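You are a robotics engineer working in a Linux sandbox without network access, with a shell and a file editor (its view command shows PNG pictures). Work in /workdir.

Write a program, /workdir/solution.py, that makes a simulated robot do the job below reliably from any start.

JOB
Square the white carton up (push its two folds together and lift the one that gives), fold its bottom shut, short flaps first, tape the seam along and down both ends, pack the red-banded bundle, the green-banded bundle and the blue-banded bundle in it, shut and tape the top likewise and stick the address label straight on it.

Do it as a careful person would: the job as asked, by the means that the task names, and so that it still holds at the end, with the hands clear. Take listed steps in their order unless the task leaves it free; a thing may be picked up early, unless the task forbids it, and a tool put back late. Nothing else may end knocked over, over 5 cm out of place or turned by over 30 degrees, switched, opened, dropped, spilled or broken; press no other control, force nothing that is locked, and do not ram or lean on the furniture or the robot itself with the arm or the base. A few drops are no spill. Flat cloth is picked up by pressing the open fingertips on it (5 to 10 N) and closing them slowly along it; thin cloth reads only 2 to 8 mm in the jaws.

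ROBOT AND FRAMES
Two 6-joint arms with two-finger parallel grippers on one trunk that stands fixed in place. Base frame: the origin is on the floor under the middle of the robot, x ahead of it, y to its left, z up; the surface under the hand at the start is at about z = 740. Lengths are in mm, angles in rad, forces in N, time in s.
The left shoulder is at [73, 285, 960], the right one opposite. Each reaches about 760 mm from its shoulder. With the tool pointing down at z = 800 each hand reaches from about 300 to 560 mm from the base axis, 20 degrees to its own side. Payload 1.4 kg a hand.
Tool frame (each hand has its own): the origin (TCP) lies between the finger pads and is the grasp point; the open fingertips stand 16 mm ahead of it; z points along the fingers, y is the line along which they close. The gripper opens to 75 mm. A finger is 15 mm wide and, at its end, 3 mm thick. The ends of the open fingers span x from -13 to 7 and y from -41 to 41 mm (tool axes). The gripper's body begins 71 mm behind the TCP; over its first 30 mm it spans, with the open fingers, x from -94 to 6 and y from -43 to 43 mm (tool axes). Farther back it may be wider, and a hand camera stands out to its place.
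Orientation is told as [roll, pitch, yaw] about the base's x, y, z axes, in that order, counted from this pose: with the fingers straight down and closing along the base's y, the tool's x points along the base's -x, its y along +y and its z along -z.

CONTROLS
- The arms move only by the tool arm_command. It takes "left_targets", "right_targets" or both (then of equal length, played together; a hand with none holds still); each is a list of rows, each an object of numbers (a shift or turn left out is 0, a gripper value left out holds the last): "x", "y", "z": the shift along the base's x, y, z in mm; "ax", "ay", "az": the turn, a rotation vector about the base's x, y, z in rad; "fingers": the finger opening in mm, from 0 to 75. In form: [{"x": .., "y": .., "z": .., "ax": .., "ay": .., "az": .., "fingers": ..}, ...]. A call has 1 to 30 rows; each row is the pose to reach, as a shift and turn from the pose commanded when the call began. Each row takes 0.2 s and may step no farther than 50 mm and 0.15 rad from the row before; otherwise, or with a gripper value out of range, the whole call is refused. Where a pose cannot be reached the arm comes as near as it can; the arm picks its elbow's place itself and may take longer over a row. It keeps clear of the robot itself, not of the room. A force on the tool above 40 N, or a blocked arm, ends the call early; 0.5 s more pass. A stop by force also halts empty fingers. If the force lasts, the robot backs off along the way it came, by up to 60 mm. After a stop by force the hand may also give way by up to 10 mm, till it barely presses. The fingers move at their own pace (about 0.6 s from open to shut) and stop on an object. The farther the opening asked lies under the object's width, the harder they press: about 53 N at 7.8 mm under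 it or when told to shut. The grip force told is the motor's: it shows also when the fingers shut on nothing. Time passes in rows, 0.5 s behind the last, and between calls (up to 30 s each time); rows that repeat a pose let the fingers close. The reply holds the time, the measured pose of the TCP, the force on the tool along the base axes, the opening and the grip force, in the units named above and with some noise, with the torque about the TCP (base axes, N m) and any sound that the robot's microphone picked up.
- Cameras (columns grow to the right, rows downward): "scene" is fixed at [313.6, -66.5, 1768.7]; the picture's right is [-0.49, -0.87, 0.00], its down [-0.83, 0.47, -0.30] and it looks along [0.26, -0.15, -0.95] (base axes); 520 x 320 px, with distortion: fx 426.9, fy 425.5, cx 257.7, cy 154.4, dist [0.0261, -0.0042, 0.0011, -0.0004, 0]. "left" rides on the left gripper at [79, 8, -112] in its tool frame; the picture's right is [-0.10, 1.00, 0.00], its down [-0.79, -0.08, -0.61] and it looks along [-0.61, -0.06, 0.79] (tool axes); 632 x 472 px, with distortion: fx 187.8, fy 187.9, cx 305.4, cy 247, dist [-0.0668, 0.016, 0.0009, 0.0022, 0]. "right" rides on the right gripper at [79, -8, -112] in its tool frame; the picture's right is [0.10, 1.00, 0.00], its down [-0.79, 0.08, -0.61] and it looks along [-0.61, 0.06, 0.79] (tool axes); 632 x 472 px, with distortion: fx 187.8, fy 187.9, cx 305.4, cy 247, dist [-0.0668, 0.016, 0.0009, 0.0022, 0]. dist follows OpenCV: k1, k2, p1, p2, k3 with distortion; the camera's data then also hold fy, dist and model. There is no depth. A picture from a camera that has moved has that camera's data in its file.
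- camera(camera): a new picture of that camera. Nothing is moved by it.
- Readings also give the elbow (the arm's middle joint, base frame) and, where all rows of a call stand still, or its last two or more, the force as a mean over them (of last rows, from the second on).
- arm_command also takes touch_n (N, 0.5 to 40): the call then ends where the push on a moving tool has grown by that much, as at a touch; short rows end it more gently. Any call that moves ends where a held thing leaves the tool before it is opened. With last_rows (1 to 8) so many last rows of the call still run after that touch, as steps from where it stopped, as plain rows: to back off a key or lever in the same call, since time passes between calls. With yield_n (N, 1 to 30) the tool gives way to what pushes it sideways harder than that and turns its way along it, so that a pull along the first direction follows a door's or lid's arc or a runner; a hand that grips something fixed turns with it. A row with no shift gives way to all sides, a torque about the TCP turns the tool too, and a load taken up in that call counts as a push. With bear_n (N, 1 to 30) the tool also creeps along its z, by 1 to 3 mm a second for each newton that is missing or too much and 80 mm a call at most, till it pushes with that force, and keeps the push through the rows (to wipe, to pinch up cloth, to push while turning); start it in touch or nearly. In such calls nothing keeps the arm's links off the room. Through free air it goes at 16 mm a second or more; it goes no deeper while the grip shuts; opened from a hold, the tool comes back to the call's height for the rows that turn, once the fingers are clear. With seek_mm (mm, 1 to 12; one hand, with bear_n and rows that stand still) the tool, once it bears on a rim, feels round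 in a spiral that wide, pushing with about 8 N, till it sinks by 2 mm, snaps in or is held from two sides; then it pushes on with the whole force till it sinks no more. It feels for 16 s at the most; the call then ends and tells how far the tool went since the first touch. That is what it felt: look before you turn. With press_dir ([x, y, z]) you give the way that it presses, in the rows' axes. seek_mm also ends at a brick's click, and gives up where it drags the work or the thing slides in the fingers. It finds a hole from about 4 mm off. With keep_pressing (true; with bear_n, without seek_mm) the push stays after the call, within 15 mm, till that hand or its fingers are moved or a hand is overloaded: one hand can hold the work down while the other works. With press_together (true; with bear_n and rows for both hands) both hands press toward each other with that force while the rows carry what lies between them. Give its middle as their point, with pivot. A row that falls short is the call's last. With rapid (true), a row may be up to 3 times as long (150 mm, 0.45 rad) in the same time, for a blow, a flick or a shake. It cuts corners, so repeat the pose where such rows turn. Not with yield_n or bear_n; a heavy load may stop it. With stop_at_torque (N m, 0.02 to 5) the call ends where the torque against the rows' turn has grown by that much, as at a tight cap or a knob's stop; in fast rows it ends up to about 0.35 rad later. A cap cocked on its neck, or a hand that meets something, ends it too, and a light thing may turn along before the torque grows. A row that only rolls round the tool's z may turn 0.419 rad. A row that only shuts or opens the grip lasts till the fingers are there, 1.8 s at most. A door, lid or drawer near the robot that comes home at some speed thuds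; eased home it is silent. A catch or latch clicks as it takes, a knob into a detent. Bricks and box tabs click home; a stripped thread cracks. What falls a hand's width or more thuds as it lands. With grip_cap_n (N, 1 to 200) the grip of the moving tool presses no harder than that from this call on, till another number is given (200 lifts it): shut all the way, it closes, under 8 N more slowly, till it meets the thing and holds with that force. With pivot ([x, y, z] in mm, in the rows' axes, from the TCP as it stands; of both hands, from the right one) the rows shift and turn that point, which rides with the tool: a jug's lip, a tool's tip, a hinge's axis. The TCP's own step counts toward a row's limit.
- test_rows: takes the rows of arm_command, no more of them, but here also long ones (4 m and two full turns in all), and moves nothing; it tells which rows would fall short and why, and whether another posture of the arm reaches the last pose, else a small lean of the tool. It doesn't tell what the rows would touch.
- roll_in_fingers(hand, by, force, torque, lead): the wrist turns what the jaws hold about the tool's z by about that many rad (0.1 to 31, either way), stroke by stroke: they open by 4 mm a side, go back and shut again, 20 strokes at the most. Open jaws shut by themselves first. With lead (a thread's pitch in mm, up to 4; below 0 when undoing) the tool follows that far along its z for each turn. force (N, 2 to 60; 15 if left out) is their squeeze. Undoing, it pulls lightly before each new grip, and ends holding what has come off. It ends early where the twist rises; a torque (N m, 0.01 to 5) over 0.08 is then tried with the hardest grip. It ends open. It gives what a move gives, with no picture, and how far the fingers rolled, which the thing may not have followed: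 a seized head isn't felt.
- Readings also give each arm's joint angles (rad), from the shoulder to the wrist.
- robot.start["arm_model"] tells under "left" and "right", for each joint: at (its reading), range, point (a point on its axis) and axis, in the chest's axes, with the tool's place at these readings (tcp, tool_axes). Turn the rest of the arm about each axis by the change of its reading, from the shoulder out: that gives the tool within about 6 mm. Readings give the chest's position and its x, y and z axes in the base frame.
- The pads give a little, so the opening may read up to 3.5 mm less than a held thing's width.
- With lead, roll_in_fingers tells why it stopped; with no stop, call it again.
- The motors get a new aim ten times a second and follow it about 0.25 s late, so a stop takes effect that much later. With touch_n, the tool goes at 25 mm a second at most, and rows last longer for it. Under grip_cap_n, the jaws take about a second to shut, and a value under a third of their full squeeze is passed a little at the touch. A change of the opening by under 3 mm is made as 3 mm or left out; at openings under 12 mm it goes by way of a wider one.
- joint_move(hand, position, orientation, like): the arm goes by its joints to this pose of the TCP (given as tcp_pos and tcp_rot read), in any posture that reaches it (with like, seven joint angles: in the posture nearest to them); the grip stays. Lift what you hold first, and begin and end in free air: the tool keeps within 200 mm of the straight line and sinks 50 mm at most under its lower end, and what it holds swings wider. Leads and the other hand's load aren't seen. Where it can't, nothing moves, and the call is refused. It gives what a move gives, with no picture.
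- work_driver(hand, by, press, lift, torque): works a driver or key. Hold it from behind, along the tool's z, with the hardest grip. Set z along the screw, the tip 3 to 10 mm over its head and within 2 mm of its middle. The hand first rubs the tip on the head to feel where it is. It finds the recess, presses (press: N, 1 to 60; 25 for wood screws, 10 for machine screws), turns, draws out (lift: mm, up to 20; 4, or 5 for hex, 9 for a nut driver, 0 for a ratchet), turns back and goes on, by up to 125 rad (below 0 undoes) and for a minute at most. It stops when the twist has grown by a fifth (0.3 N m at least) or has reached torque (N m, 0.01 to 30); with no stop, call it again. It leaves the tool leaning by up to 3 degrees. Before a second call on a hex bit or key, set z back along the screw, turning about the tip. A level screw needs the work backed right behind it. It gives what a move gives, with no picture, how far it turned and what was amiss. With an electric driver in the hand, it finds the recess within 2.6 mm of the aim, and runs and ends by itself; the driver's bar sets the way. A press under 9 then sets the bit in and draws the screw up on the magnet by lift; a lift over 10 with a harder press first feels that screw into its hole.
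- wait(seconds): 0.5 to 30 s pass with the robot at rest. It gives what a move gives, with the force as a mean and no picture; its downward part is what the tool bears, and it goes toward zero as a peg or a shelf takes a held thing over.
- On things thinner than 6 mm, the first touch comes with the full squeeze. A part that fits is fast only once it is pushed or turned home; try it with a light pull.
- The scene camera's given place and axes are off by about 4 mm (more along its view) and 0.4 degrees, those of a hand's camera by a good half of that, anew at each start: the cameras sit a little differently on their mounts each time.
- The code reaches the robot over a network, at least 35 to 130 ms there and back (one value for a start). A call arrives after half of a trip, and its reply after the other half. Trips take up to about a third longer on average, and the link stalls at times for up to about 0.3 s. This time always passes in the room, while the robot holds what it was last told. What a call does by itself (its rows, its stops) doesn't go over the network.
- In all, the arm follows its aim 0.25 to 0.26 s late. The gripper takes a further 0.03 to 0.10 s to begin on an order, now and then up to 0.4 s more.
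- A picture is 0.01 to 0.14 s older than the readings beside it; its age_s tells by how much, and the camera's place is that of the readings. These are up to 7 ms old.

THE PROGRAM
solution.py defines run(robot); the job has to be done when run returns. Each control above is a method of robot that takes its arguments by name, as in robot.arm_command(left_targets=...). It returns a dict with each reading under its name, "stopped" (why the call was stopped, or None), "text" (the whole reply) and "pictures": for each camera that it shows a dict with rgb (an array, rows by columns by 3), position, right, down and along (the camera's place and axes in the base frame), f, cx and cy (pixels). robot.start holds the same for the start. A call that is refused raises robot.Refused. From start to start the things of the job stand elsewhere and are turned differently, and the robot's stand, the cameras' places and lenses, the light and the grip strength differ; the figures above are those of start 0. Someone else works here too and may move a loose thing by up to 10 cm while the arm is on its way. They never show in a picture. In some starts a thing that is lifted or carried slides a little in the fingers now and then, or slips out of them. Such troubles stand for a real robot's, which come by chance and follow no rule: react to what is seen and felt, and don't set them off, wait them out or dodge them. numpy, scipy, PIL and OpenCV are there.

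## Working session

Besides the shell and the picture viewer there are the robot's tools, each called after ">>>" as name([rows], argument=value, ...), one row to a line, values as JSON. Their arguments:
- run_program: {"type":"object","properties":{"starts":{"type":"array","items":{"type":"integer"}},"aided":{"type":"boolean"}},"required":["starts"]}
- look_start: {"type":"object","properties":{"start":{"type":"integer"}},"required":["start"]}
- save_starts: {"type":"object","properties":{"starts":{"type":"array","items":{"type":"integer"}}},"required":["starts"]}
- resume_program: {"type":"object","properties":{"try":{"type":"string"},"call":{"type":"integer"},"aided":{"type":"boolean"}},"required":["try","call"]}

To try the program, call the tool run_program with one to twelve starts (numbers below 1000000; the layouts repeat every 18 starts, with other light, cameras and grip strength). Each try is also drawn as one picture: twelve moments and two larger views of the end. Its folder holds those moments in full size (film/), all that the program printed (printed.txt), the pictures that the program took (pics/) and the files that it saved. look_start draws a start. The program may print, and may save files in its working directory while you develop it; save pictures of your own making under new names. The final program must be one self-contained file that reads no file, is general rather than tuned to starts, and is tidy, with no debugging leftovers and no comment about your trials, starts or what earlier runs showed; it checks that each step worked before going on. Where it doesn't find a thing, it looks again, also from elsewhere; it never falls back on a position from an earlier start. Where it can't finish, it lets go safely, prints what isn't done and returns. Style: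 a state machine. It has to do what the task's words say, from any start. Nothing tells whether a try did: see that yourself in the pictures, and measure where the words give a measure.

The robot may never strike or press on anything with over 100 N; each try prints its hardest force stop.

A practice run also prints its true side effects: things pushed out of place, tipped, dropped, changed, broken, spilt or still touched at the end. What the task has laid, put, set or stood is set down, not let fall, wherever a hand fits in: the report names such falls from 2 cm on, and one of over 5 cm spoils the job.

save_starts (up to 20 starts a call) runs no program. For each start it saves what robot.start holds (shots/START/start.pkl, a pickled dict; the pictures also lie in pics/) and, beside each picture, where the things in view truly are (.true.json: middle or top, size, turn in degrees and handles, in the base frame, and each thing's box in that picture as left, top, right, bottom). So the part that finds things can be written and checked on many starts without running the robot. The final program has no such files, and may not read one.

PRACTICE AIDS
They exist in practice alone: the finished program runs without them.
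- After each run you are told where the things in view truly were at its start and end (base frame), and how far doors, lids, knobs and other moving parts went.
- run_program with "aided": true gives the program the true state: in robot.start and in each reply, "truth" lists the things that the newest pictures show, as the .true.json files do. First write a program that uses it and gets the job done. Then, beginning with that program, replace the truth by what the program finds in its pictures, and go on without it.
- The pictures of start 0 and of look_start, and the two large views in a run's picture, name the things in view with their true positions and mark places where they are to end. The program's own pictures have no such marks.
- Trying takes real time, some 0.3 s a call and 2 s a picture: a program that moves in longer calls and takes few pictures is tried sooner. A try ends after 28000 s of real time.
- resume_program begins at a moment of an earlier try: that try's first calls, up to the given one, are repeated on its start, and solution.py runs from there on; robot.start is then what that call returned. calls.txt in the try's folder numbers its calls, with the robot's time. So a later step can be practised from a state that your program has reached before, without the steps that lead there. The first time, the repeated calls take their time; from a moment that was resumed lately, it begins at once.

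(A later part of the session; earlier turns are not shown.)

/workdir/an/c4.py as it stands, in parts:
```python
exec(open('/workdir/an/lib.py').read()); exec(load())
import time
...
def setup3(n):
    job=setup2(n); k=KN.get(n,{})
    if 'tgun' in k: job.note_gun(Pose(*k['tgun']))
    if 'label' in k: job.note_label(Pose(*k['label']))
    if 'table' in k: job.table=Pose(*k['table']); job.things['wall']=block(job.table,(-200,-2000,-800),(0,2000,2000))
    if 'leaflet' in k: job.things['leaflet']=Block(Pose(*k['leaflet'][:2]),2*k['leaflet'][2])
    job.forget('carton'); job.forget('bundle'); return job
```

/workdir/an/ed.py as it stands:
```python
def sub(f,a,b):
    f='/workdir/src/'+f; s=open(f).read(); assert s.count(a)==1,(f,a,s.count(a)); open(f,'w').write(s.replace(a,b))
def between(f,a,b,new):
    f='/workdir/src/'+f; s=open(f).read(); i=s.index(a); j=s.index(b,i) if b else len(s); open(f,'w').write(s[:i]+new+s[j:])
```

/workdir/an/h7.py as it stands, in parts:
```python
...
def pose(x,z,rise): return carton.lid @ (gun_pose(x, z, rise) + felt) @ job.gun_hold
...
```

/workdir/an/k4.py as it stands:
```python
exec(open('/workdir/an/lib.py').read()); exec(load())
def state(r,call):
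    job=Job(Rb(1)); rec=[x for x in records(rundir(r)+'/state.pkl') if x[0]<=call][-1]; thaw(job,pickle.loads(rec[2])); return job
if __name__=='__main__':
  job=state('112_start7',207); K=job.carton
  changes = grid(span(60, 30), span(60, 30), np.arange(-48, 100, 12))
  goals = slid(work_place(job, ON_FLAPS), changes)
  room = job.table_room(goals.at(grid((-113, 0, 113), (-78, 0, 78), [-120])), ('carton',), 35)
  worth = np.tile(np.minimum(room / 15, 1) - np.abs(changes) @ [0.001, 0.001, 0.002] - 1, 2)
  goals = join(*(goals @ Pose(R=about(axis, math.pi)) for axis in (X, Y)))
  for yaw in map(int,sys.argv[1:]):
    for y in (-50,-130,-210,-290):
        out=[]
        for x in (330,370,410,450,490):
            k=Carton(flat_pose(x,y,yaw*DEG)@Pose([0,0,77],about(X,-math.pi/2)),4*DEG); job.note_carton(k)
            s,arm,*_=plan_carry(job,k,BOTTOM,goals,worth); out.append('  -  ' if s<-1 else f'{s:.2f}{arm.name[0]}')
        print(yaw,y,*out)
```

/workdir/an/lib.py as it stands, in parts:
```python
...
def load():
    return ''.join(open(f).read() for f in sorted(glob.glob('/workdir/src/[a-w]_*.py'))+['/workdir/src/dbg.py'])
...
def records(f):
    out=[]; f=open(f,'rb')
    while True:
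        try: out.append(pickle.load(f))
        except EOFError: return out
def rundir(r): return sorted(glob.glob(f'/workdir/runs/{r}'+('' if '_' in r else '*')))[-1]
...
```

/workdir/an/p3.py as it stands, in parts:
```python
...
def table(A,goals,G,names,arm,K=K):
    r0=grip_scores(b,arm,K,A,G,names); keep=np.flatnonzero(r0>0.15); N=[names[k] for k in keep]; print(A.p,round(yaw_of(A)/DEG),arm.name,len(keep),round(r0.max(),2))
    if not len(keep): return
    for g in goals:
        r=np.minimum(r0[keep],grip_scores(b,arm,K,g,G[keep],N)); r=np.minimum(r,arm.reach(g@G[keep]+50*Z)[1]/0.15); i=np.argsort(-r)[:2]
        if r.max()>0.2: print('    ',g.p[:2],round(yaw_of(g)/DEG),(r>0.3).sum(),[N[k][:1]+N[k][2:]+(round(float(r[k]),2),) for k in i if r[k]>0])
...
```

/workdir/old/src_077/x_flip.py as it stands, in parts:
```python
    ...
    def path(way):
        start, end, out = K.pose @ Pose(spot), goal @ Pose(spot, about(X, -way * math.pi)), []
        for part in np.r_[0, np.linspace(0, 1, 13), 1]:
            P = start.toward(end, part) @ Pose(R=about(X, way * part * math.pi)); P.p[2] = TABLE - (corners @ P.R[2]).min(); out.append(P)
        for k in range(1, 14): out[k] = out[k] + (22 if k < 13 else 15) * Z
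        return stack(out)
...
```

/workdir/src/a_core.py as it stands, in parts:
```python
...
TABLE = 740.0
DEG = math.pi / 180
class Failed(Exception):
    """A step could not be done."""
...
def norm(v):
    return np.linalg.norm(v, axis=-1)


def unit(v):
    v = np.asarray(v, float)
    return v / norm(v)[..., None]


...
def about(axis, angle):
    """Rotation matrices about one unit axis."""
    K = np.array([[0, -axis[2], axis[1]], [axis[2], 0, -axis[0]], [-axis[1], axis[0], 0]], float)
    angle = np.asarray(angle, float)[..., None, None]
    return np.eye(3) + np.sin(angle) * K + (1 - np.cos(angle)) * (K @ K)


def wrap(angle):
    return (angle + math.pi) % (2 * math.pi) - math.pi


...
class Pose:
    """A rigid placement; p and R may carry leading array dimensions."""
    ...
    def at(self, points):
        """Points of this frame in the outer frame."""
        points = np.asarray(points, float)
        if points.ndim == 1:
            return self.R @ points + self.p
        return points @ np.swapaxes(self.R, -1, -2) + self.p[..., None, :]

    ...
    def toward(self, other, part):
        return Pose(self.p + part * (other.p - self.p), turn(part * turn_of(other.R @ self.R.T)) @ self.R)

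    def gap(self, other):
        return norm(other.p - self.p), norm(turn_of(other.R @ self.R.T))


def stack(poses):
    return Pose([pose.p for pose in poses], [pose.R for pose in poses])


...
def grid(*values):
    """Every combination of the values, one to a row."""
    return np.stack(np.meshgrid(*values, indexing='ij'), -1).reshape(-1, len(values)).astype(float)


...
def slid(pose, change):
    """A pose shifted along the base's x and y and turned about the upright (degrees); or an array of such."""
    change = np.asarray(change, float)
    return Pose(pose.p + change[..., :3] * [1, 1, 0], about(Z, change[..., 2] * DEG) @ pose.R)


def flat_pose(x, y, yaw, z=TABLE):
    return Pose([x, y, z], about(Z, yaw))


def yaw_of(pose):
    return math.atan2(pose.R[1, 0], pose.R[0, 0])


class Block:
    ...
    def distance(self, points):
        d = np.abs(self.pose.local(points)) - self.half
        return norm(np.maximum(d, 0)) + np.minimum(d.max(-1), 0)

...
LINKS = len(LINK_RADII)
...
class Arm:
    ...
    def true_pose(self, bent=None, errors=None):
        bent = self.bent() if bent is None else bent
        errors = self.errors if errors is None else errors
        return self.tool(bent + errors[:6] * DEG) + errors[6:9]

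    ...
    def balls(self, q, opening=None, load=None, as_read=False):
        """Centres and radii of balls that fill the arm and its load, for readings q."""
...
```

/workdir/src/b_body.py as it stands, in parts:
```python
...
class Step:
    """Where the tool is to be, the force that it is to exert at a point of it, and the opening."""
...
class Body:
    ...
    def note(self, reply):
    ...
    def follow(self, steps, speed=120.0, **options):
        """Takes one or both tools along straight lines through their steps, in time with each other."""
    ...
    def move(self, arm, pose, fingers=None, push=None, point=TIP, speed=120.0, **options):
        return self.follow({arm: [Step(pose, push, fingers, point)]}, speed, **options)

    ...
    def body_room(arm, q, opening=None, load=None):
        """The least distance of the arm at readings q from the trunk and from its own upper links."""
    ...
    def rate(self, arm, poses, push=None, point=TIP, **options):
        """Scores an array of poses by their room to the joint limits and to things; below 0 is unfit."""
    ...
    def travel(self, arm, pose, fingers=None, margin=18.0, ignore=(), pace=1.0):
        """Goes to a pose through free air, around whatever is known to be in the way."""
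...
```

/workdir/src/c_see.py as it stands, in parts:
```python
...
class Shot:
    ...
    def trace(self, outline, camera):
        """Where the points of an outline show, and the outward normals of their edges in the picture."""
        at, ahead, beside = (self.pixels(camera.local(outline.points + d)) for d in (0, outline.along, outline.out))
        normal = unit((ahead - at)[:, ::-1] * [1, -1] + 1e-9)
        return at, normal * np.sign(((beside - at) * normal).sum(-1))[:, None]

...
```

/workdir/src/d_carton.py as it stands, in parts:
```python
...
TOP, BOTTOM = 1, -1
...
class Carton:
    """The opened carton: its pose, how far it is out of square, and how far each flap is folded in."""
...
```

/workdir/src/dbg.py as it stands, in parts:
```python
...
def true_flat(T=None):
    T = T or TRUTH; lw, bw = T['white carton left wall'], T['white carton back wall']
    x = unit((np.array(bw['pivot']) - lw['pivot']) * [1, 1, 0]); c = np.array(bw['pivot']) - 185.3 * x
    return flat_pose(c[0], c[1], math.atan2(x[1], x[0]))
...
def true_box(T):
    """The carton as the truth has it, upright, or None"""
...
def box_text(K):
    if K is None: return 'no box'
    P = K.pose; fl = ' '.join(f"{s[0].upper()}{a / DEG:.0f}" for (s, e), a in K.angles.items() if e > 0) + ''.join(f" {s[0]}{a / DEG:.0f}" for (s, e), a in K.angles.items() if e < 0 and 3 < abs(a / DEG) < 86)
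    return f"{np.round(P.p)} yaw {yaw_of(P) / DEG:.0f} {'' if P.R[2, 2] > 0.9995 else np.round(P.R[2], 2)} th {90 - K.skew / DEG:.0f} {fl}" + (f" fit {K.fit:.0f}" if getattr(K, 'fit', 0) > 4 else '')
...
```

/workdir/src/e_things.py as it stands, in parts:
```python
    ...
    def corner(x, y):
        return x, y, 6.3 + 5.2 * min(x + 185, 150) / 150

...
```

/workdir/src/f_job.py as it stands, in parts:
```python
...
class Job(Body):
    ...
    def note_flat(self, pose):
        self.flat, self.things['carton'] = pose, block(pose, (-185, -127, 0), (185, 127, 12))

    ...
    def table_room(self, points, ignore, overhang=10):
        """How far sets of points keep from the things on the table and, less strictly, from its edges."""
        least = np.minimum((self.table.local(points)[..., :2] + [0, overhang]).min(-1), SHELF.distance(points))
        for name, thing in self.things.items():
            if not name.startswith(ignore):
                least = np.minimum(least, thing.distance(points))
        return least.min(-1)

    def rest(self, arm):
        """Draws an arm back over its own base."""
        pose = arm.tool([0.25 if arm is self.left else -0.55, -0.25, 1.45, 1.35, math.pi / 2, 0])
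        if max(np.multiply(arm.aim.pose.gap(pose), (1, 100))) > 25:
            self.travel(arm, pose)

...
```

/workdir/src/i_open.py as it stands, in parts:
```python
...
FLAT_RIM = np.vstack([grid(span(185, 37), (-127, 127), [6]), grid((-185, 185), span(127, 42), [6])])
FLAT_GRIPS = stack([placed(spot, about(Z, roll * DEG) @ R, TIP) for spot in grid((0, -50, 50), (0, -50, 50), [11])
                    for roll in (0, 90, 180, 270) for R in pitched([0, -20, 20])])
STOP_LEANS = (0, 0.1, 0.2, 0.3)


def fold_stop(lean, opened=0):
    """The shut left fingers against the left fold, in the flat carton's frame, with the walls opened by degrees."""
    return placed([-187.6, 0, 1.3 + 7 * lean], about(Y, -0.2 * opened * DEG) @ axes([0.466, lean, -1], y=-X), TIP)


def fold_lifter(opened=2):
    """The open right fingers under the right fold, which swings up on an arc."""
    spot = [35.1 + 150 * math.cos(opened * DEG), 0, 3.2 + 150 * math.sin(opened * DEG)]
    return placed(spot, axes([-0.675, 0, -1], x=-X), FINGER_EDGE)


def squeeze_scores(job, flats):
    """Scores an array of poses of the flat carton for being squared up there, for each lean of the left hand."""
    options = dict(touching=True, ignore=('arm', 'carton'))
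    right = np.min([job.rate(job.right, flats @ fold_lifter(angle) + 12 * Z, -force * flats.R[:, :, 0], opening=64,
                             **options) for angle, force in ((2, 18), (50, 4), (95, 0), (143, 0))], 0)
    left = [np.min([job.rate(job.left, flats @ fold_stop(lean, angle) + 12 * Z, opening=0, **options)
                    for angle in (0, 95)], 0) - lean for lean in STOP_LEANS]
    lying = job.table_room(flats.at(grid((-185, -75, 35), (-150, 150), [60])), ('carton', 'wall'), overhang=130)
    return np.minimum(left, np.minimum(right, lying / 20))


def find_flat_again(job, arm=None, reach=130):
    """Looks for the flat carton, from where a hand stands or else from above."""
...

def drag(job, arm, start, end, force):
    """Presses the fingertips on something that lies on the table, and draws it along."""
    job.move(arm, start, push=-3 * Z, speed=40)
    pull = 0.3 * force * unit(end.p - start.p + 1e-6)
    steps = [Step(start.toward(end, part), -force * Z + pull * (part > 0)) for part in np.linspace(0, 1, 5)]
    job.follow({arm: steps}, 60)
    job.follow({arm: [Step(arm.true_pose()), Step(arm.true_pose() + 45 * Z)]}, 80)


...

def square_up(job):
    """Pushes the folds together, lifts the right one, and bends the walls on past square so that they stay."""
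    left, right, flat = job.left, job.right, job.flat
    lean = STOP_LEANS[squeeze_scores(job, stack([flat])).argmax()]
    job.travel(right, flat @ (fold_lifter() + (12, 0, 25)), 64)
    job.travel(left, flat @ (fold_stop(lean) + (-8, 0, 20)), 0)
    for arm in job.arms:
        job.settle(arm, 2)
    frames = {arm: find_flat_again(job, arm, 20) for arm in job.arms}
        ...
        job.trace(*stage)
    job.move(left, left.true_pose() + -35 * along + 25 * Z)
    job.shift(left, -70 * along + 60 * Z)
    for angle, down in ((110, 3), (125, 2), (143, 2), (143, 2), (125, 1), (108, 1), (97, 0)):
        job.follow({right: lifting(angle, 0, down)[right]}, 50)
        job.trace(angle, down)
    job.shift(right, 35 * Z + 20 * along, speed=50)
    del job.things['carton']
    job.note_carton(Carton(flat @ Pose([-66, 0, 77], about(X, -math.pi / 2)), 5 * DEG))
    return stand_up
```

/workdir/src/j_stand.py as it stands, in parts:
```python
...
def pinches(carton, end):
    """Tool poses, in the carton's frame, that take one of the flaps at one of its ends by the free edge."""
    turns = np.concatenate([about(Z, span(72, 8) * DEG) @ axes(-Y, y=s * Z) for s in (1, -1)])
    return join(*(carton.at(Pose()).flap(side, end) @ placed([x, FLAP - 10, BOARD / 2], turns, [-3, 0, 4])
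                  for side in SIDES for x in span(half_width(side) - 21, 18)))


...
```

```bash
cd /workdir && cat > /tmp/e.py <<'EOF'
import sys; sys.path.insert(0,'/workdir/an')
from ed import *
between('i_open.py', 'def drag(job', 'def square_up(job)', '''def opening_scores(job, flats):
    """Scores an array of poses of the flat carton for being squared up there and, less strictly, stood up."""
    score = np.minimum(squeeze_scores(job, flats).max(0), job.table_room(flats.at(FLAT_RIM), ('carton',), 110) / 25)
    grips = pinches(Carton(Pose()), BOTTOM)
    grips = grips[(grips.p[:, 0] < -100) & (np.abs(grips.p[:, 1]) < 15) & (grips.R[:, 1, 2] > 0.6) & (grips.R[:, 2, 0] > 0)]
    poses = (flats[score > 0] @ OPENED)[:, None] @ grips
    ease = np.minimum(*(job.rate(job.right, poses @ Pose(-back * Z), opening=24, touching=True, ignore=('arm', 'carton'))
                        for back in (0, 40)))
    score[score > 0] *= 0.45 + np.clip(ease.max(1), 0, 0.55)
    return score


def drag(job, arm, corners, force):
    """Presses the fingertips on something that lies on the table, and draws it along from corner to corner."""
    job.move(arm, corners[0], push=-3 * Z, speed=40)
    steps = [Step(corners[0], -force * Z)]
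    for start, end in zip(corners, corners[1:]):
        pull = 0.3 * force * unit(end.p - start.p + 1e-6)
        steps += [Step(start.toward(end, part), pull - force * Z) for part in (0.1, 0.4, 0.7, 1)]
    job.follow({arm: steps}, 60)
    job.follow({arm: [Step(arm.true_pose()), Step(arm.true_pose() + 45 * Z)]}, 80)


def plan_drag(job, goal):
    """The score of drawing the flat carton to a goal, and the tool's way; it turns only as it slides some way."""
    flat, options = job.flat, []
    swing = wrap(yaw_of(goal) - yaw_of(flat)) / DEG
    goal = slid(goal, (0, 0, 0.1 * swing + np.clip(swing, -3, 3)))
    detour = min(math.sqrt(max((3 * swing) ** 2 - flat.gap(goal)[0] ** 2, 0)) / 2, 70)
    for way in about(Z, np.arange(0, 360, 45 if detour else 360) * DEG) @ X:
        corners = stack([flat, flat.toward(goal, 0.5) + detour * way, goal])
        swept = stack([corners[k].toward(corners[k + 1], part) for k in (0, 1) for part in (0, 0.5, 1)])
        grips = job.rate(job.right, swept[:, None] @ FLAT_GRIPS + 12 * Z, touching=True, ignore=('carton',)).min(0)
        room = job.table_room(swept[1:].at(FLAT_RIM), ('carton',), 150).min() + 10
        grip = (grips - norm(FLAT_GRIPS.p[:, :2]) / 150 - 2 * FLAT_GRIPS.R[:, 2, 2]).argmax()
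        options.append((min(grips[grip], room / 25) - 0.3 * abs(way @ unit(goal.p - flat.p + 1e-6)) * (detour > 0),
                        corners @ FLAT_GRIPS[grip]))
    return max(options, key=lambda option: option[0])


def choose_drag(job):
    """The flat carton's goal and the tool's way there; None if it lies well enough."""
    xs, ys, yaws = range(290, 471, 15), range(-380, -139, 15), range(-120, -84, 5)
    goals = slid(Pose(TABLE * Z), grid(xs, ys, yaws))
    score = np.clip(opening_scores(job, goals), -0.3, 1).reshape(len(xs), len(ys), -1)
    score = uniform_filter(score, 3, mode='constant').ravel()
    now = opening_scores(job, stack([job.flat]))[0]
    job.trace('flat', job.flat.p, round(yaw_of(job.flat) / DEG), round(now, 2), round(score.max(), 2))
    if now > min(0.55, 0.8 * score.max()):
        return None
    for number in np.argsort(norm(goals.p - job.flat.p) / 1000 - score)[:30]:
        ease, way = plan_drag(job, goals[number])
        if ease > 0.1:
            return goals[number], way
    if now < 0.1:
        raise Failed('there is no room to square the carton up')
    return None


def place_flat(job):
    """Draws the flat carton to where both hands can get at its folds."""
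    job.rest(job.left)
    find_flat_again(job)
    plan = choose_drag(job)
    if not plan:
        return square_up
    job.travel(job.right, plan[1][0] + 30 * Z, 75)
    drag(job, job.right, list(plan[1]), 9)
    job.note_flat(plan[0])
    return place_flat


''')
sub('i_open.py', "STOP_LEANS = (0, 0.1, 0.2, 0.3)\n", "STOP_LEANS = (0, 0.1, 0.2, 0.3)\nOPENED = Pose([-66, 0, 77], about(X, -math.pi / 2))     # the squared carton, in the flat one's frame\n")
sub('i_open.py', "Carton(flat @ Pose([-66, 0, 77], about(X, -math.pi / 2)), 5 * DEG)", "Carton(flat @ OPENED, 5 * DEG)")
EOF
python3 /tmp/e.py; cat > an/m6.py <<'EOF'
exec(open('/workdir/an/c4.py').read())
for n in map(int,sys.argv[1:]):
    job=setup3(n); job.note_flat(true_flat()); t=time.time(); out=[]
    job.trace=lambda *a: out.append(f'{np.round(a[1][:2])} {a[2]} now {a[3]} best {a[4]}')
    try: plan=choose_drag(job)
    except Failed as e: print(n,*out,e); continue
    if plan:
        G=plan[0]; print(n,*out,'->',np.round(G.p[:2]),round(yaw_of(G)/DEG),'via',np.round(plan[1].p[:,:2]).tolist(), 'sq %.2f op %.2f'%(squeeze_scores(job,stack([G])).max(),opening_scores(job,stack([G]))[0]),'t%.0f'%(time.time()-t),flush=True)
    else: print(n,*out)
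EOF
(python3 an/m6.py 0 1 2 3 4 5 6 7 8 > /tmp/o1 & python3 an/m6.py 9 10 11 12 13 14 15 16 17 > /tmp/o2; wait; cat /tmp/o1 /tmp/o2)
```

```text
0 [ 411. -357.] -173 now -84.73 best 0.84 -> [ 380. -275.] -105 via [[411.0, -357.0], [465.0, -316.0], [380.0, -275.0]] sq 0.90 op 0.90 t3
1 [ 381. -274.] -107 now -1.82 best 0.61 -> [ 425. -185.] -95 via [[381.0, -274.0], [403.0, -230.0], [425.0, -185.0]] sq 1.00 op 1.00 t2
2 [ 316. -342.] -160 now -45.11 best 0.81 -> [ 395. -230.] -100 via [[316.0, -342.0], [315.0, -246.0], [395.0, -230.0]] sq 1.00 op 1.00 t3
3 [ 296. -371.] -97 now -1.82 best 0.83 -> [ 365. -275.] -105 via [[296.0, -371.0], [330.0, -323.0], [365.0, -275.0]] sq 1.00 op 1.00 t3
4 [ 333. -414.] -137 now -27.02 best 0.91 -> [ 395. -245.] -100 via [[333.0, -414.0], [364.0, -329.0], [395.0, -245.0]] sq 1.00 op 1.00 t2
5 [ 284. -126.] -144 now -6.99 best 0.08 -> [ 335. -155.] -85 via [[284.0, -126.0], [359.0, -91.0], [335.0, -155.0]] sq 0.82 op 0.37 t2
6 [ 258. -300.] -135 now -2.16 best 0.24 -> [ 305. -200.] -95 via [[258.0, -300.0], [265.0, -233.0], [305.0, -200.0]] sq 0.75 op 0.34 t3
7 [ 363. -184.] -138 now -12.07 best 0.67 -> [ 410. -170.] -90 via [[363.0, -184.0], [386.0, -109.0], [410.0, -170.0]] sq 1.00 op 0.87 t3
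8 [ 209. -270.] -129 now -1.51 best 0.06 -> [ 305. -230.] -100 via [[214.0, -273.0], [262.0, -252.0], [310.0, -230.0]] sq 0.75 op 0.34 t2
9 [ 324. -227.] -135 now -4.69 best 0.06 -> [ 350. -185.] -95 via [[324.0, -227.0], [298.0, -167.0], [350.0, -185.0]] sq 0.65 op 0.29 t2
10 [ 310. -337.] -122 now -1.82 best 0.91 -> [ 395. -245.] -100 via [[310.0, -337.0], [353.0, -291.0], [395.0, -245.0]] sq 1.00 op 1.00 t2
11 [ 316. -161.] -137 now -5.42 best 0.91 -> [ 395. -230.] -100 via [[316.0, -161.0], [368.0, -183.0], [395.0, -230.0]] sq 1.00 op 1.00 t3
12 [ 321. -271.] -121 now -1.82 best 0.71 -> [ 425. -200.] -95 via [[321.0, -271.0], [373.0, -235.0], [425.0, -200.0]] sq 1.00 op 0.95 t2
13 [ 280. -288.] -134 now -2.45 best 0.25 -> [ 335. -245.] -105 via [[280.0, -288.0], [290.0, -249.0], [335.0, -245.0]] sq 1.00 op 0.45 t2
14 [ 258. -300.] -135 now -2.16 best 0.33 -> [ 335. -245.] -105 via [[258.0, -300.0], [297.0, -273.0], [335.0, -245.0]] sq 0.66 op 0.30 t2
15 [ 294. -336.] -135 now -9.96 best 0.83 -> [ 380. -245.] -100 via [[294.0, -336.0], [337.0, -290.0], [380.0, -245.0]] sq 1.00 op 1.00 t3
16 [ 289. -362.] -124 now -3.79 best 0.91 -> [ 380. -275.] -105 via [[289.0, -362.0], [334.0, -319.0], [380.0, -275.0]] sq 0.90 op 0.90 t3
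17 [ 354. -357.] -117 now -5.44 best 0.68 -> [ 410. -260.] -105 via [[354.0, -357.0], [382.0, -309.0], [410.0, -260.0]] sq 0.80 op 0.80 t2
```

```bash
cd /workdir && cat > an/m7.py <<'EOF'
exec(open('/workdir/an/c4.py').read())
def parts(job,F):
    flats=stack([F]); options = dict(touching=True, ignore=('arm', 'carton'))
    right=[job.rate(job.right, flats @ fold_lifter(angle) + 12 * Z, -force * flats.R[:, :, 0], opening=64, **options)[0] for angle, force in ((2, 18), (50, 4), (95, 0), (143, 0))]
    left = max(np.min([job.rate(job.left, flats @ fold_stop(lean, angle) + 12 * Z, opening=0, **options) for angle in (0, 95)], 0) - lean for lean in STOP_LEANS)[0]
    lying = job.table_room(flats.at(grid((-185, -75, 35), (-150, 150), [60])), ('carton', 'wall'), overhang=130)[0]
    return f'R{np.round(right,1)} L{left:.1f} lying {lying:.0f} rim {job.table_room(flats.at(FLAT_RIM), ("carton",), 110)[0]:.0f}'
for n in map(int,sys.argv[1:]):
    job=setup3(n); job.note_flat(true_flat())
    xs, ys, yaws = range(260, 471, 15), range(-380, -49, 15), range(-120, -59, 5)
    goals = slid(Pose(TABLE * Z), grid(xs, ys, yaws))
    raw=np.clip(opening_scores(job, goals), -0.3, 1).reshape(len(xs), len(ys), -1); score = uniform_filter(raw, 3, mode='constant')
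    print('layout',n,'table',np.round(job.table.p[:2]),round(yaw_of(job.table)/DEG),'leaflet',np.round(job.things['leaflet'].pose.p))
    for k,yaw in enumerate(yaws):
        i,j=np.unravel_index(score[:,:,k].argmax(),score.shape[:2])
        if score[i,j,k]>0: print('  ',yaw,xs[i],ys[j],f'{score[i,j,k]:.2f} {raw[i,j,k]:.2f}',parts(job,flat_pose(xs[i],ys[j],yaw*DEG)))
EOF
(python3 an/m7.py 5 6 8 > /tmp/o1 & python3 an/m7.py 9 13 14 > /tmp/o2; wait; cat /tmp/o1 /tmp/o2)
```

```text
layout 5 table [561. 300.] -136 leaflet [ 616. -322.  869.]
   -90 350 -140 0.05 0.28 R[0.8 1.  1.  0.6] L1.0 lying 40 rim 26
   -85 335 -140 0.08 0.37 R[1. 1. 1. 1.] L1.0 lying 16 rim 31
layout 6 table [487. 201.] -136 leaflet [ 501. -544.  869.]
   -110 335 -260 0.11 0.43 R[0.9 1.  1.  1. ] L1.0 lying 19 rim 11
   -105 335 -245 0.22 0.29 R[1. 1. 1. 1.] L1.0 lying 13 rim 30
   -100 320 -215 0.21 0.35 R[1. 1. 1. 1.] L1.0 lying 15 rim 56
   -95 305 -200 0.24 0.34 R[1. 1. 1. 1.] L1.0 lying 15 rim 53
   -90 320 -170 0.21 0.37 R[1. 1. 1. 1.] L1.0 lying 17 rim 38
   -85 335 -140 0.15 0.37 R[1. 1. 1. 1.] L1.0 lying 16 rim 25
   -80 365 -95 0.05 0.22 R[0.9 1.  1.  1. ] L0.9 lying 14 rim 12
layout 8 table [526. 157.] -137 leaflet [ 494. -495.  869.]
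   -105 320 -230 0.01 0.30 R[0.8 1.  1.  0.8] L1.0 lying 15 rim 17
   -100 320 -215 0.06 0.28 R[1. 1. 1. 1.] L1.0 lying 15 rim 16
layout 9 table [584. 233.] -136 leaflet [ 564. -475.  869.]
   -100 365 -185 0.04 0.39 R[1.  1.  1.  0.4] L1.0 lying 46 rim 42
   -95 350 -185 0.06 0.29 R[0.6 1.  1.  1. ] L1.0 lying 31 rim 29
layout 13 table [560. 170.] -136 leaflet [ 530. -507.  869.]
   -115 350 -260 0.07 0.23 R[0.7 1.  1.  0.2] L0.8 lying 39 rim 23
   -110 350 -245 0.20 0.52 R[1.  1.  1.  0.5] L1.0 lying 37 rim 24
   -105 335 -245 0.25 0.45 R[1. 1. 1. 1.] L1.0 lying 23 rim 25
   -100 320 -245 0.11 0.35 R[0.8 1.  1.  1. ] L1.0 lying 15 rim 28
   -95 290 -260 0.01 0.26 R[1. 1. 1. 1.] L1.0 lying 15 rim 15
layout 14 table [522. 218.] -136 leaflet [ 513. -555.  869.]
   -110 335 -260 0.17 0.53 R[0.9 1.  1.  1. ] L1.0 lying 22 rim 13
   -105 335 -245 0.31 0.30 R[1. 1. 1. 1.] L1.0 lying 13 rim 34
   -100 350 -215 0.33 0.45 R[1. 1. 1. 1.] L1.0 lying 25 rim 36
   -95 320 -200 0.30 0.35 R[1. 1. 1. 1.] L1.0 lying 16 rim 53
   -90 320 -185 0.28 0.37 R[1. 1. 1. 1.] L1.0 lying 17 rim 38
   -85 350 -140 0.22 0.44 R[1. 1. 1. 1.] L1.0 lying 26 rim 24
   -80 365 -125 0.10 0.24 R[0.5 1.  1.  1. ] L1.0 lying 27 rim 23
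```

```bash
cd /workdir && cat > /tmp/e.py <<'EOF'
import sys; sys.path.insert(0,'/workdir/an')
from ed import *
sub('i_open.py', "grid((-185, -75, 35), (-150, 150), [60])), ('carton', 'wall'), overhang=130)", "grid((-185, -75, 35), (-130, 130), (40, 100))), ('carton', 'wall'), overhang=110)")
sub('i_open.py', "np.minimum(right, lying / 20))", "np.minimum(right, lying / 30))")
between('i_open.py', '    xs, ys, yaws = range(290, 471', '    for number in np.argsort(norm(goals.p - job.flat.p)', '''    xs, ys, yaws = range(290, 471, 12), range(-340, -111, 12), range(-116, -79, 4)
    goals = slid(Pose(TABLE * Z), grid(xs, ys, yaws))
    exact = np.clip(opening_scores(job, goals), -0.1, 1)
    score = uniform_filter(exact.reshape(len(xs), len(ys), -1), 3, mode='constant').ravel()
    now = opening_scores(job, stack([job.flat]))[0]
    job.trace('flat', job.flat.p, round(yaw_of(job.flat) / DEG), round(now, 2), round(score.max(), 2))
    if now > 0.55 * exact[score.argmax()] > 0:
        return None
''')
sub('i_open.py', "norm(goals.p - job.flat.p) / 1000 - score)[:30]", "norm(goals.p - job.flat.p) / 1000 - score / max(score.max(), 0.05))[:30]")
EOF
python3 /tmp/e.py; (python3 an/m6.py 0 1 2 3 4 5 6 7 8 > /tmp/o1 & python3 an/m6.py 9 10 11 12 13 14 15 16 17 > /tmp/o2; wait; cat /tmp/o1 /tmp/o2)
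```

```text
0 [ 411. -357.] -173 now -84.73 best 0.86 -> [ 386. -280.] -104 via [[411.0, -357.0], [468.0, -319.0], [386.0, -280.0]] sq 0.90 op 0.90 t5
1 [ 381. -274.] -107 now -1.82 best 0.68 -> [ 422. -196.] -96 via [[381.0, -274.0], [402.0, -235.0], [422.0, -196.0]] sq 1.00 op 1.00 t4
2 [ 316. -342.] -160 now -45.11 best 0.87 -> [ 398. -232.] -100 via [[316.0, -342.0], [317.0, -247.0], [398.0, -232.0]] sq 1.00 op 1.00 t5
3 [ 296. -371.] -97 now -1.82 best 0.93 -> [ 374. -256.] -104 via [[296.0, -371.0], [335.0, -314.0], [374.0, -256.0]] sq 1.00 op 1.00 t5
4 [ 333. -414.] -137 now -27.02 best 0.96 -> [ 386. -244.] -100 via [[333.0, -414.0], [359.0, -329.0], [386.0, -244.0]] sq 1.00 op 1.00 t5
5 [ 284. -126.] -144 now -6.99 best 0.16 -> [ 350. -136.] -88 via [[284.0, -126.0], [317.0, -61.0], [350.0, -136.0]] sq 0.81 op 0.36 t4
6 [ 258. -300.] -135 now -2.16 best 0.36 -> [ 338. -232.] -104 via [[258.0, -300.0], [298.0, -266.0], [338.0, -232.0]] sq 0.95 op 0.43 t4
7 [ 363. -184.] -138 now -12.07 best 0.77 -> [ 410. -172.] -92 via [[363.0, -184.0], [386.0, -113.0], [410.0, -172.0]] sq 1.00 op 1.00 t4
8 [ 209. -270.] -129 now -1.51 best 0.12 -> [ 314. -220.] -100 via [[214.0, -273.0], [267.0, -247.0], [319.0, -220.0]] sq 0.56 op 0.25 t4
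9 [ 324. -227.] -135 now -4.69 best 0.16 -> [ 362. -196.] -100 via [[324.0, -227.0], [310.0, -179.0], [362.0, -196.0]] sq 0.65 op 0.57 t4
10 [ 310. -337.] -122 now -1.82 best 0.96 -> [ 386. -244.] -100 via [[310.0, -337.0], [348.0, -290.0], [386.0, -244.0]] sq 1.00 op 1.00 t5
11 [ 316. -161.] -137 now -5.42 best 0.96 -> [ 386. -232.] -100 via [[316.0, -161.0], [368.0, -180.0], [386.0, -232.0]] sq 1.00 op 1.00 t6
12 [ 321. -271.] -121 now -1.82 best 0.81 -> [ 422. -208.] -96 via [[321.0, -271.0], [372.0, -239.0], [422.0, -208.0]] sq 1.00 op 1.00 t4
13 [ 280. -288.] -134 now -2.45 best 0.36 -> [ 338. -256.] -108 via [[280.0, -288.0], [295.0, -258.0], [338.0, -256.0]] sq 1.00 op 0.81 t4
14 [ 258. -300.] -135 now -2.16 best 0.45 -> [ 338. -244.] -104 via [[258.0, -300.0], [298.0, -272.0], [338.0, -244.0]] sq 0.90 op 0.40 t4
15 [ 294. -336.] -135 now -9.96 best 0.94 -> [ 386. -244.] -100 via [[294.0, -336.0], [340.0, -290.0], [386.0, -244.0]] sq 1.00 op 1.00 t5
16 [ 289. -362.] -124 now -3.79 best 0.96 -> [ 386. -244.] -100 via [[289.0, -362.0], [337.0, -303.0], [386.0, -244.0]] sq 1.00 op 1.00 t5
17 [ 354. -357.] -117 now -5.44 best 0.77 -> [ 410. -256.] -104 via [[354.0, -357.0], [382.0, -307.0], [410.0, -256.0]] sq 0.90 op 0.90 t4
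```

```bash
cd /workdir && python3 - <<'EOF'
import sys; sys.argv=['x']
exec(open('/workdir/an/lib.py').read()); exec(load())
for r,ns in (('112_start4',(143,144,145,146,150,151)),('112_start13',(146,147,149))):
    L=records(rundir(r)+'/log.pkl')
    for n in ns:
        l=L[n]; print(r,n,l['left_tcp_pos'],l['left_elbow'],l['right_tcp_pos'],[x for x in l['text'].split('\n') if 'leant' in x])
EOF
grep -n "" runs/112_start4/printed.txt | grep -v ': *$' | sed -n '/square_up/,/stand_up/p' | cut -c1-170 | tail -24
```

```text
112_start4 143 [410.5, 39.9, 829.6] [262.8, 225.0, 1135.9] [363.5, -245.5, 892.5] []
112_start4 144 [410.5, 39.9, 829.7] [262.8, 225.0, 1135.9] [368.4, -212.4, 874.2] []
112_start4 145 [412.2, 44.0, 825.8] [264.1, 225.1, 1136.0] [372.7, -190.3, 856.3] ['the left forearm leant on something, up to 10 N']
112_start4 146 [412.2, 44.1, 825.8] [262.9, 224.8, 1136.1] [372.7, -190.3, 856.3] ['the left forearm leant on something, up to 10 N']
112_start4 150 [410.6, 41.6, 828.7] [262.9, 224.8, 1136.1] [353.4, -297.0, 932.0] []
112_start4 151 [407.5, 48.6, 842.8] [254.0, 229.1, 1146.1] [353.6, -296.6, 931.9] ['the left forearm leant on something, up to 13 N']
112_start13 146 [387.0, 52.0, 831.4] [241.1, 232.0, 1159.0] [328.6, -192.4, 877.1] []
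112_start13 147 [389.4, 57.5, 826.3] [241.1, 232.0, 1159.0] [338.8, -163.6, 858.9] ['the left forearm leant on something, up to 7 N']
112_start13 149 [387.7, 54.5, 829.2] [241.1, 232.0, 1159.0] [327.0, -190.5, 872.6] ['the left forearm leant on something, up to 7 N']
34:   [130] 12 0 | [ 365. -250.  746.] yaw -99 [-0. -1. -0.] th 2 L0 R-0 F0 B0 | l-1,0,-0 r-2,0,-2
35:   [131] 18 0 | [ 364. -250.  746.] yaw -100 [-0. -1.  0.] th 2 L0 R-0 F0 B0 | l-0,-0,-0 r1,0,-0
36:   [132] 18 4 | [ 363. -250.  747.] yaw -100 [-0. -1.  0.] th 2 L0 R-0 F0 B0 | l-0,-0,0 r0,3,-0
37:   [133] 18 12 | [ 363. -250.  750.] yaw -100 [-0. -1. -0.] th 5 L0 R-0 F0 B0 | l-0,-0,-0 r-0,5,-1
38:   [134] 18 24 | [ 363. -249.  758.] yaw -100 [-0. -1. -0.] th 11 L0 R-0 F0 B0 | l-0,-0,0 r-2,0,-1
39:   [135] 25 10 0 | [ 363. -245.  771.] yaw -100 [ 0. -1.  0.] th 21 L0 R-0 F0 B0 | l0,-0,-0 r5,7,1
40:   [136] 35 6 0 | [ 365. -240.  782.] yaw -100 [ 0.   -1.    0.01] th 31 L0 R-0 F0 B0 | l1,-0,-0 r7,8,0
41:   [137] 50 4 0 | [ 367. -226.  799.] yaw -100 [-0.   -1.    0.01] th 47 L0 R-0 F0 B0 | l1,-0,-0 r6,3,1
42:   [138] 70 4 0 | [ 372. -199.  816.] yaw -100 [-0.01 -1.    0.  ] th 72 L0 R-0 F0 B0 | l1,-1,0 r-3,-4,1
43:   [139] 90 3 2 | [ 377. -173.  820.] yaw -100 [-0.01 -1.    0.  ] th 93 L0 R-0 F0 B0 | l1,-0,0 r-4,-4,3
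44:   [140] 95 1 5 | [ 377. -168.  820.] yaw -100 [-0.01 -1.    0.  ] th 98 L0 R-0 F0 B0 | l0,-1,0 r-2,-3,2
45:   [143] 110 3 | [ 381. -148.  813.] yaw -100 [ 0. -1.  0.] th 112 L0 R-0 F0 B0 | l9,10,-9 r-2,-1,2
46:   [144] 125 2 | [ 383. -132.  803.] yaw -100 [ 0. -1.  0.] th 127 L0 R-0 F0 B0 | l9,10,-9 r-0,0,1
47:LEAN 145 left   up to 10 N orearm l
48:   [145] 143 2 | [ 388. -116.  796.] yaw -100 [ 0. -1.  0.] th 135 L0 R-0 F0 B0 | l4,14,-8 r11,-17,1
49:LEAN 146 left   up to 10 N orearm l
50:   [146] 143 2 | [ 389. -116.  796.] yaw -100 [ 0. -1.  0.] th 135 L0 R-0 F0 B0 | l4,14,-8 r11,-17,1
51:LEAN 147 left   up to 9 N orearm l
52:   [147] 125 1 | [ 387. -124.  804.] yaw -100 [ 0. -1.  0.] th 126 L0 R-0 F0 B0 | l7,11,-9 r-2,4,0
53:LEAN 148 left   up to 5 N orearm l
54:   [148] 108 1 | [ 383. -144.  815.] yaw -100 [-0. -1.  0.] th 108 L0 R-0 F0 B0 | l7,11,-9 r1,7,0
55:LEAN 149 left   up to 4 N orearm l
56:   [149] 97 0 | [ 381. -159.  818.] yaw -100 [-0. -1.  0.] th 96 L0 R-0 F0 B0 | l7,11,-9 r-0,1,1
57:[150] -> stand_up t=282 real=944
```

```bash
cd /workdir && ls runs/112_start4 runs/112_start4/film runs/112_start4/pics | tr '\n' ' ' | cut -c1-900; echo; sed -n '141,153p' runs/112_start4/calls.txt | cut -c1-260; grep -v '^ *$' runs/112_start4/printed.txt | tail -22 | cut -c1-170
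```

```text
runs/112_start4: calls.txt film film.png log.pkl pics printed.txt shots.pkl solution.py state.pkl  runs/112_start4/film: 00_0s.png 01_42s.png 02_64s.png 03_87s.png 04_117s.png 05_140s.png 06_184s.png 07_216s.png 08_267s.png 09_347s.png 10_437s.png 11_518s.png  runs/112_start4/pics: 000_left.json 000_left.png 000_right.json 000_right.png 000_scene.json 000_scene.png 002_left.json 002_left.png 004_right.json 004_right.png 007_right.json 007_right.png 009_right.json 009_right.png 011_right.json 011_right.png 014_right.json 014_right.png 017_right.json 017_right.png 020_right.json 020_right.png 022_right.json 022_right.png 025_right.json 025_right.png 027_right.json 027_right.png 030_right.json 030_right.png 032_right.json 032_right.png 036_right.json 036_right.png 038_right.json 038_right.png 041_right.json 041_right.png 044_right.json 044_right.png 048_left.json 048_left.png 050_left.json 

141 267.1 s arm_command
142 268.8 s arm_command
143 270.5 s arm_command
144 272.3 s arm_command
145 274.1 s arm_command
146 275.0 s arm_command
147 276.8 s arm_command
148 278.5 s arm_command
149 279.9 s arm_command
150 281.7 s arm_command
151 283.3 s arm_command
152 284.6 s arm_command
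153 288.4 s arm_command
   sight_carton 171r None
   sight_carton 174r (-20 -11 11 y0.2 s-20 1 1 3 -0)
   sight_carton 177r None
   sight_carton 180r None
   sight_carton 183r (-3 -3 11 y0.0 s-3 1 1 3 -0)
   sight_carton 185r (7 11 11 y0.3 s13 1 1 3 -0)
  FAIL 185 Failed the carton is not to be seen at: stand_up:1824 < g:2929 < find_carton:1709
stand_up: the carton is not to be seen
[189] -> stand_up t=468 real=1219
   sight_carton 191r (7 10 11 y0.2 s13 1 1 2 -0)
   sight_carton 193r (6 10 11 y0.3 s12 1 0 3 -0)
   find_carton (7 10 11 y0.3 s12 1 0 4 -0)
  FAIL 193 Failed the carton has not stayed open at: stand_up:1826
stand_up: the carton has not stayed open
[197] -> stand_up t=494 real=1258
   sight_carton 199r (9 11 11 y-0.1 s14 1 1 2 -0)
   sight_carton 201r (8 12 11 y0.1 s14 1 2 2 -0)
   find_carton (9 13 11 y-0.1 s15 1 1 1 -0)
  FAIL 201 Failed the carton has not stayed open at: stand_up:1826
stand_up: the carton has not stayed open
Not done: shutting and taping its bottom, packing the red-banded bundle, packing the green-banded bundle, packing the blue-banded bundle, shutting and taping its top, sti
end 205
```

```bash
cd /workdir && python3 -c "
import cv2,numpy as np
a=[cv2.imread('runs/112_start4/film/'+f) for f in ('08_267s.png','09_347s.png')]; print(a[0].shape); cv2.imwrite('v/a.png',np.hstack(a))"; python3 - <<'EOF'
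import sys; sys.argv=['x']
exec(open('/workdir/an/lib.py').read()); exec(load())
L=records(rundir('112_start4')+'/log.pkl')
for n in range(139,155):
    l=L[n]; K=true_box({t['name']:t for t in l.get('truth') or []}); print(n,l['left_tcp_pos'],l['left_tcp_rot'],l['left_contact_force'],l['left_opening'],box_text(K)[:70])
EOF
```

```text
(400, 640, 3)
139 [401.0, -56.3, 753.6] [-0.772, -0.005, -0.204] [1.4, 2.2, 4.7] 0.0 [ 377. -173.  820.] yaw -100 [-0.01 -1.    0.  ] th 93 L0 R-0 F0 B0
140 [401.3, -55.4, 753.3] [-0.784, -0.009, -0.204] [0.5, 1.3, 4.2] 0.0 [ 377. -168.  820.] yaw -100 [-0.01 -1.    0.  ] th 98 L0 R-0 F0 B0
141 [406.7, -23.2, 773.6] [-0.787, -0.005, -0.204] [4.4, -1.8, -1.3] 0.0 [ 377. -168.  818.] yaw -100 [-0. -1.  0.] th 97 L0 R-0 F0 B0
142 [410.7, 39.8, 829.8] [-0.785, 0.018, -0.222] [-0.9, -0.8, -2.4] 0.0 [ 377. -168.  818.] yaw -100 [-0. -1.  0.] th 97 L0 R-0 F0 B0
143 [410.5, 39.9, 829.6] [-0.785, 0.019, -0.221] [0.2, -0.7, -0.9] 0.0 [ 381. -148.  813.] yaw -100 [ 0. -1.  0.] th 112 L0 R-0 F0 B0
144 [410.5, 39.9, 829.7] [-0.785, 0.019, -0.221] [-1.6, -0.8, -1.0] 0.0 [ 383. -132.  803.] yaw -100 [ 0. -1.  0.] th 127 L0 R-0 F0 B0
145 [412.2, 44.0, 825.8] [-0.751, 0.016, -0.217] [1.9, 3.4, -0.7] 0.0 [ 388. -116.  796.] yaw -100 [ 0. -1.  0.] th 135 L0 R-0 F0 B0
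146 [412.2, 44.1, 825.8] [-0.751, 0.016, -0.217] [1.4, 3.0, -0.4] 0.0 [ 389. -116.  796.] yaw -100 [ 0. -1.  0.] th 135 L0 R-0 F0 B0
147 [410.8, 41.6, 828.5] [-0.773, 0.019, -0.22] [-0.6, -1.4, -0.7] 0.0 [ 387. -124.  804.] yaw -100 [ 0. -1.  0.] th 126 L0 R-0 F0 B0
148 [410.7, 41.6, 828.6] [-0.773, 0.019, -0.22] [-0.6, -2.3, -0.7] 0.0 [ 383. -144.  815.] yaw -100 [-0. -1.  0.] th 108 L0 R-0 F0 B0
149 [410.7, 41.6, 828.7] [-0.773, 0.019, -0.222] [-0.4, -1.5, -1.0] 0.0 [ 381. -159.  818.] yaw -100 [-0. -1.  0.] th 96 L0 R-0 F0 B0
150 [410.6, 41.6, 828.7] [-0.773, 0.019, -0.222] [-0.5, -1.3, -0.4] 0.0 [ 378. -173.  818.] yaw -100 [-0. -1. -0.] th 85 L0 R-0 F0 B0
151 [407.5, 48.6, 842.8] [-0.735, 0.017, -0.213] [-1.2, 0.3, 0.3] 0.0 [ 378. -173.  818.] yaw -100 [-0. -1.  0.] th 85 L0 R-0 F0 B0
152 [410.3, 42.1, 843.3] [-0.785, -0.002, -0.222] [-2.3, -1.2, 2.4] 0.0 [ 378. -173.  818.] yaw -100 [-0. -1.  0.] th 85 L0 R-0 F0 B0
153 [318.5, 233.8, 1134.8] [-0.003, -0.581, -0.288] [-0.8, -0.8, -1.6] 0.0 [ 378. -173.  818.] yaw -100 [-0. -1.  0.] th 85 L0 R-0 F0 B0
154 [318.6, 234.3, 1134.7] [-0.003, -0.581, -0.286] [1.3, -0.4, 0.0] 0.0 [ 378. -173.  818.] yaw -100 [-0. -1.  0.] th 85 L0 R-0 F0 B0
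```

View /workdir/v/a.png

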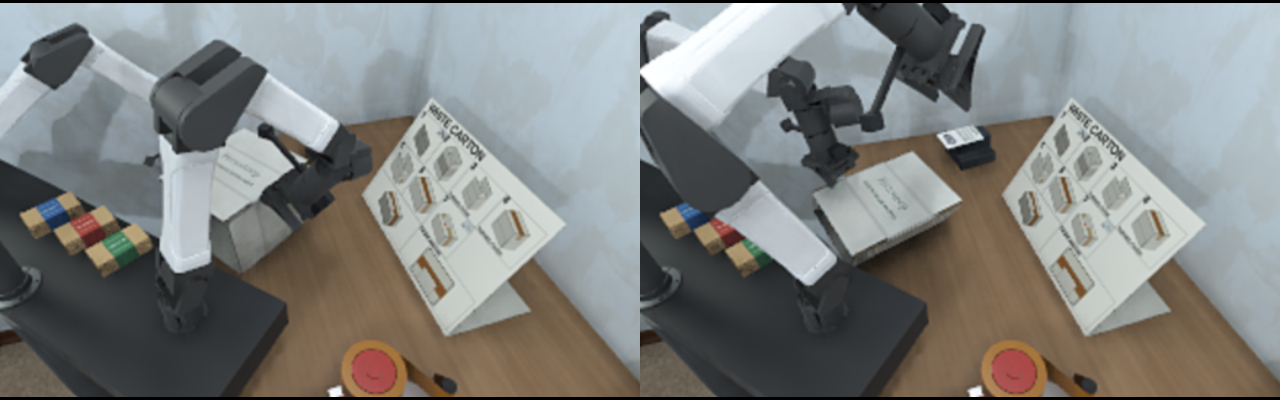

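```bash
cd /workdir && cat > an/m8.py <<'EOF'
__name__='x'; exec(open('/workdir/an/k4.py').read())
for r,ns in (('112_start4',(140,141,142,145,151)),('112_start13',(144,145,147))):
    job=state(r,ns[-1]); L=records(rundir(r)+'/log.pkl'); print(r,'table',job.table.p,yaw_of(job.table)/DEG)
    for n in ns:
        job.note(L[n]); a=job.left; c,rad=a.balls(a.q,0); d=job.things['wall'].distance(c)-rad; k=d.argmin(); print(n,'wall',round(d.min()),k,np.round(c[k]),'links',np.round(d[:LINKS]), 'body',job.body_room(a,a.q,0), L[n]['left_elbow'])
EOF
python3 an/m8.py
```

```text
112_start4 table [550.13 130.67 740.  ] -135.40935893701277
140 wall 62 7 [454.  80. 949.] links [161. 148. 122. 114. 106.  98.  82.  62. 105.  76.  70.] body 117.00135438938997 [273.0, 170.2, 1089.9]
141 wall 36 7 [462. 110. 970.] links [155. 139. 109.  98.  86.  74.  55.  36.  78.  46.  38.] body 115.36986342009567 [271.9, 189.0, 1107.2]
142 wall -19 10 [543. 117. 964.] links [145. 125.  91.  71.  51.  32.   5. -14.  26.  -9. -19.] body 106.70625327945095 [262.8, 225.0, 1135.9]
LEAN 4 left   up to 10 N orearm l
145 wall -20 10 [543. 118. 964.] links [145. 125.  91.  71.  51.  31.   5. -15.  25. -10. -20.] body 106.1083483428373 [264.1, 225.1, 1136.0]
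STOP 5 stopped in row 3 (left hand): the arm was blocked; the commanded pose is now the measured one
LEAN 5 left   up to 13 N orearm l
151 wall -18 10 [538. 121. 982.] links [147. 127.  94.  74.  54.  34.   7. -13.  27.  -8. -18.] body 104.43641755959467 [254.0, 229.1, 1146.1]
112_start13 table [507.48 167.98 740.  ] -135.64638143499062
144 wall -11 10 [509. 134. 960.] links [144. 126.  94.  76.  57.  38.  13.  -6.  33.  -1. -11.] body 109.91870745028618 [241.1, 232.0, 1159.0]
145 wall -12 10 [509. 134. 960.] links [144. 126.  94.  75.  57.  38.  13.  -7.  33.  -1. -12.] body 109.99615527831656 [241.1, 232.0, 1159.0]
LEAN 3 left   up to 7 N orearm l
147 wall -12 10 [510. 135. 960.] links [144. 125.  94.  75.  56.  37.  13.  -7.  32.  -2. -12.] body 109.23388586195094 [241.1, 232.0, 1159.0]
```

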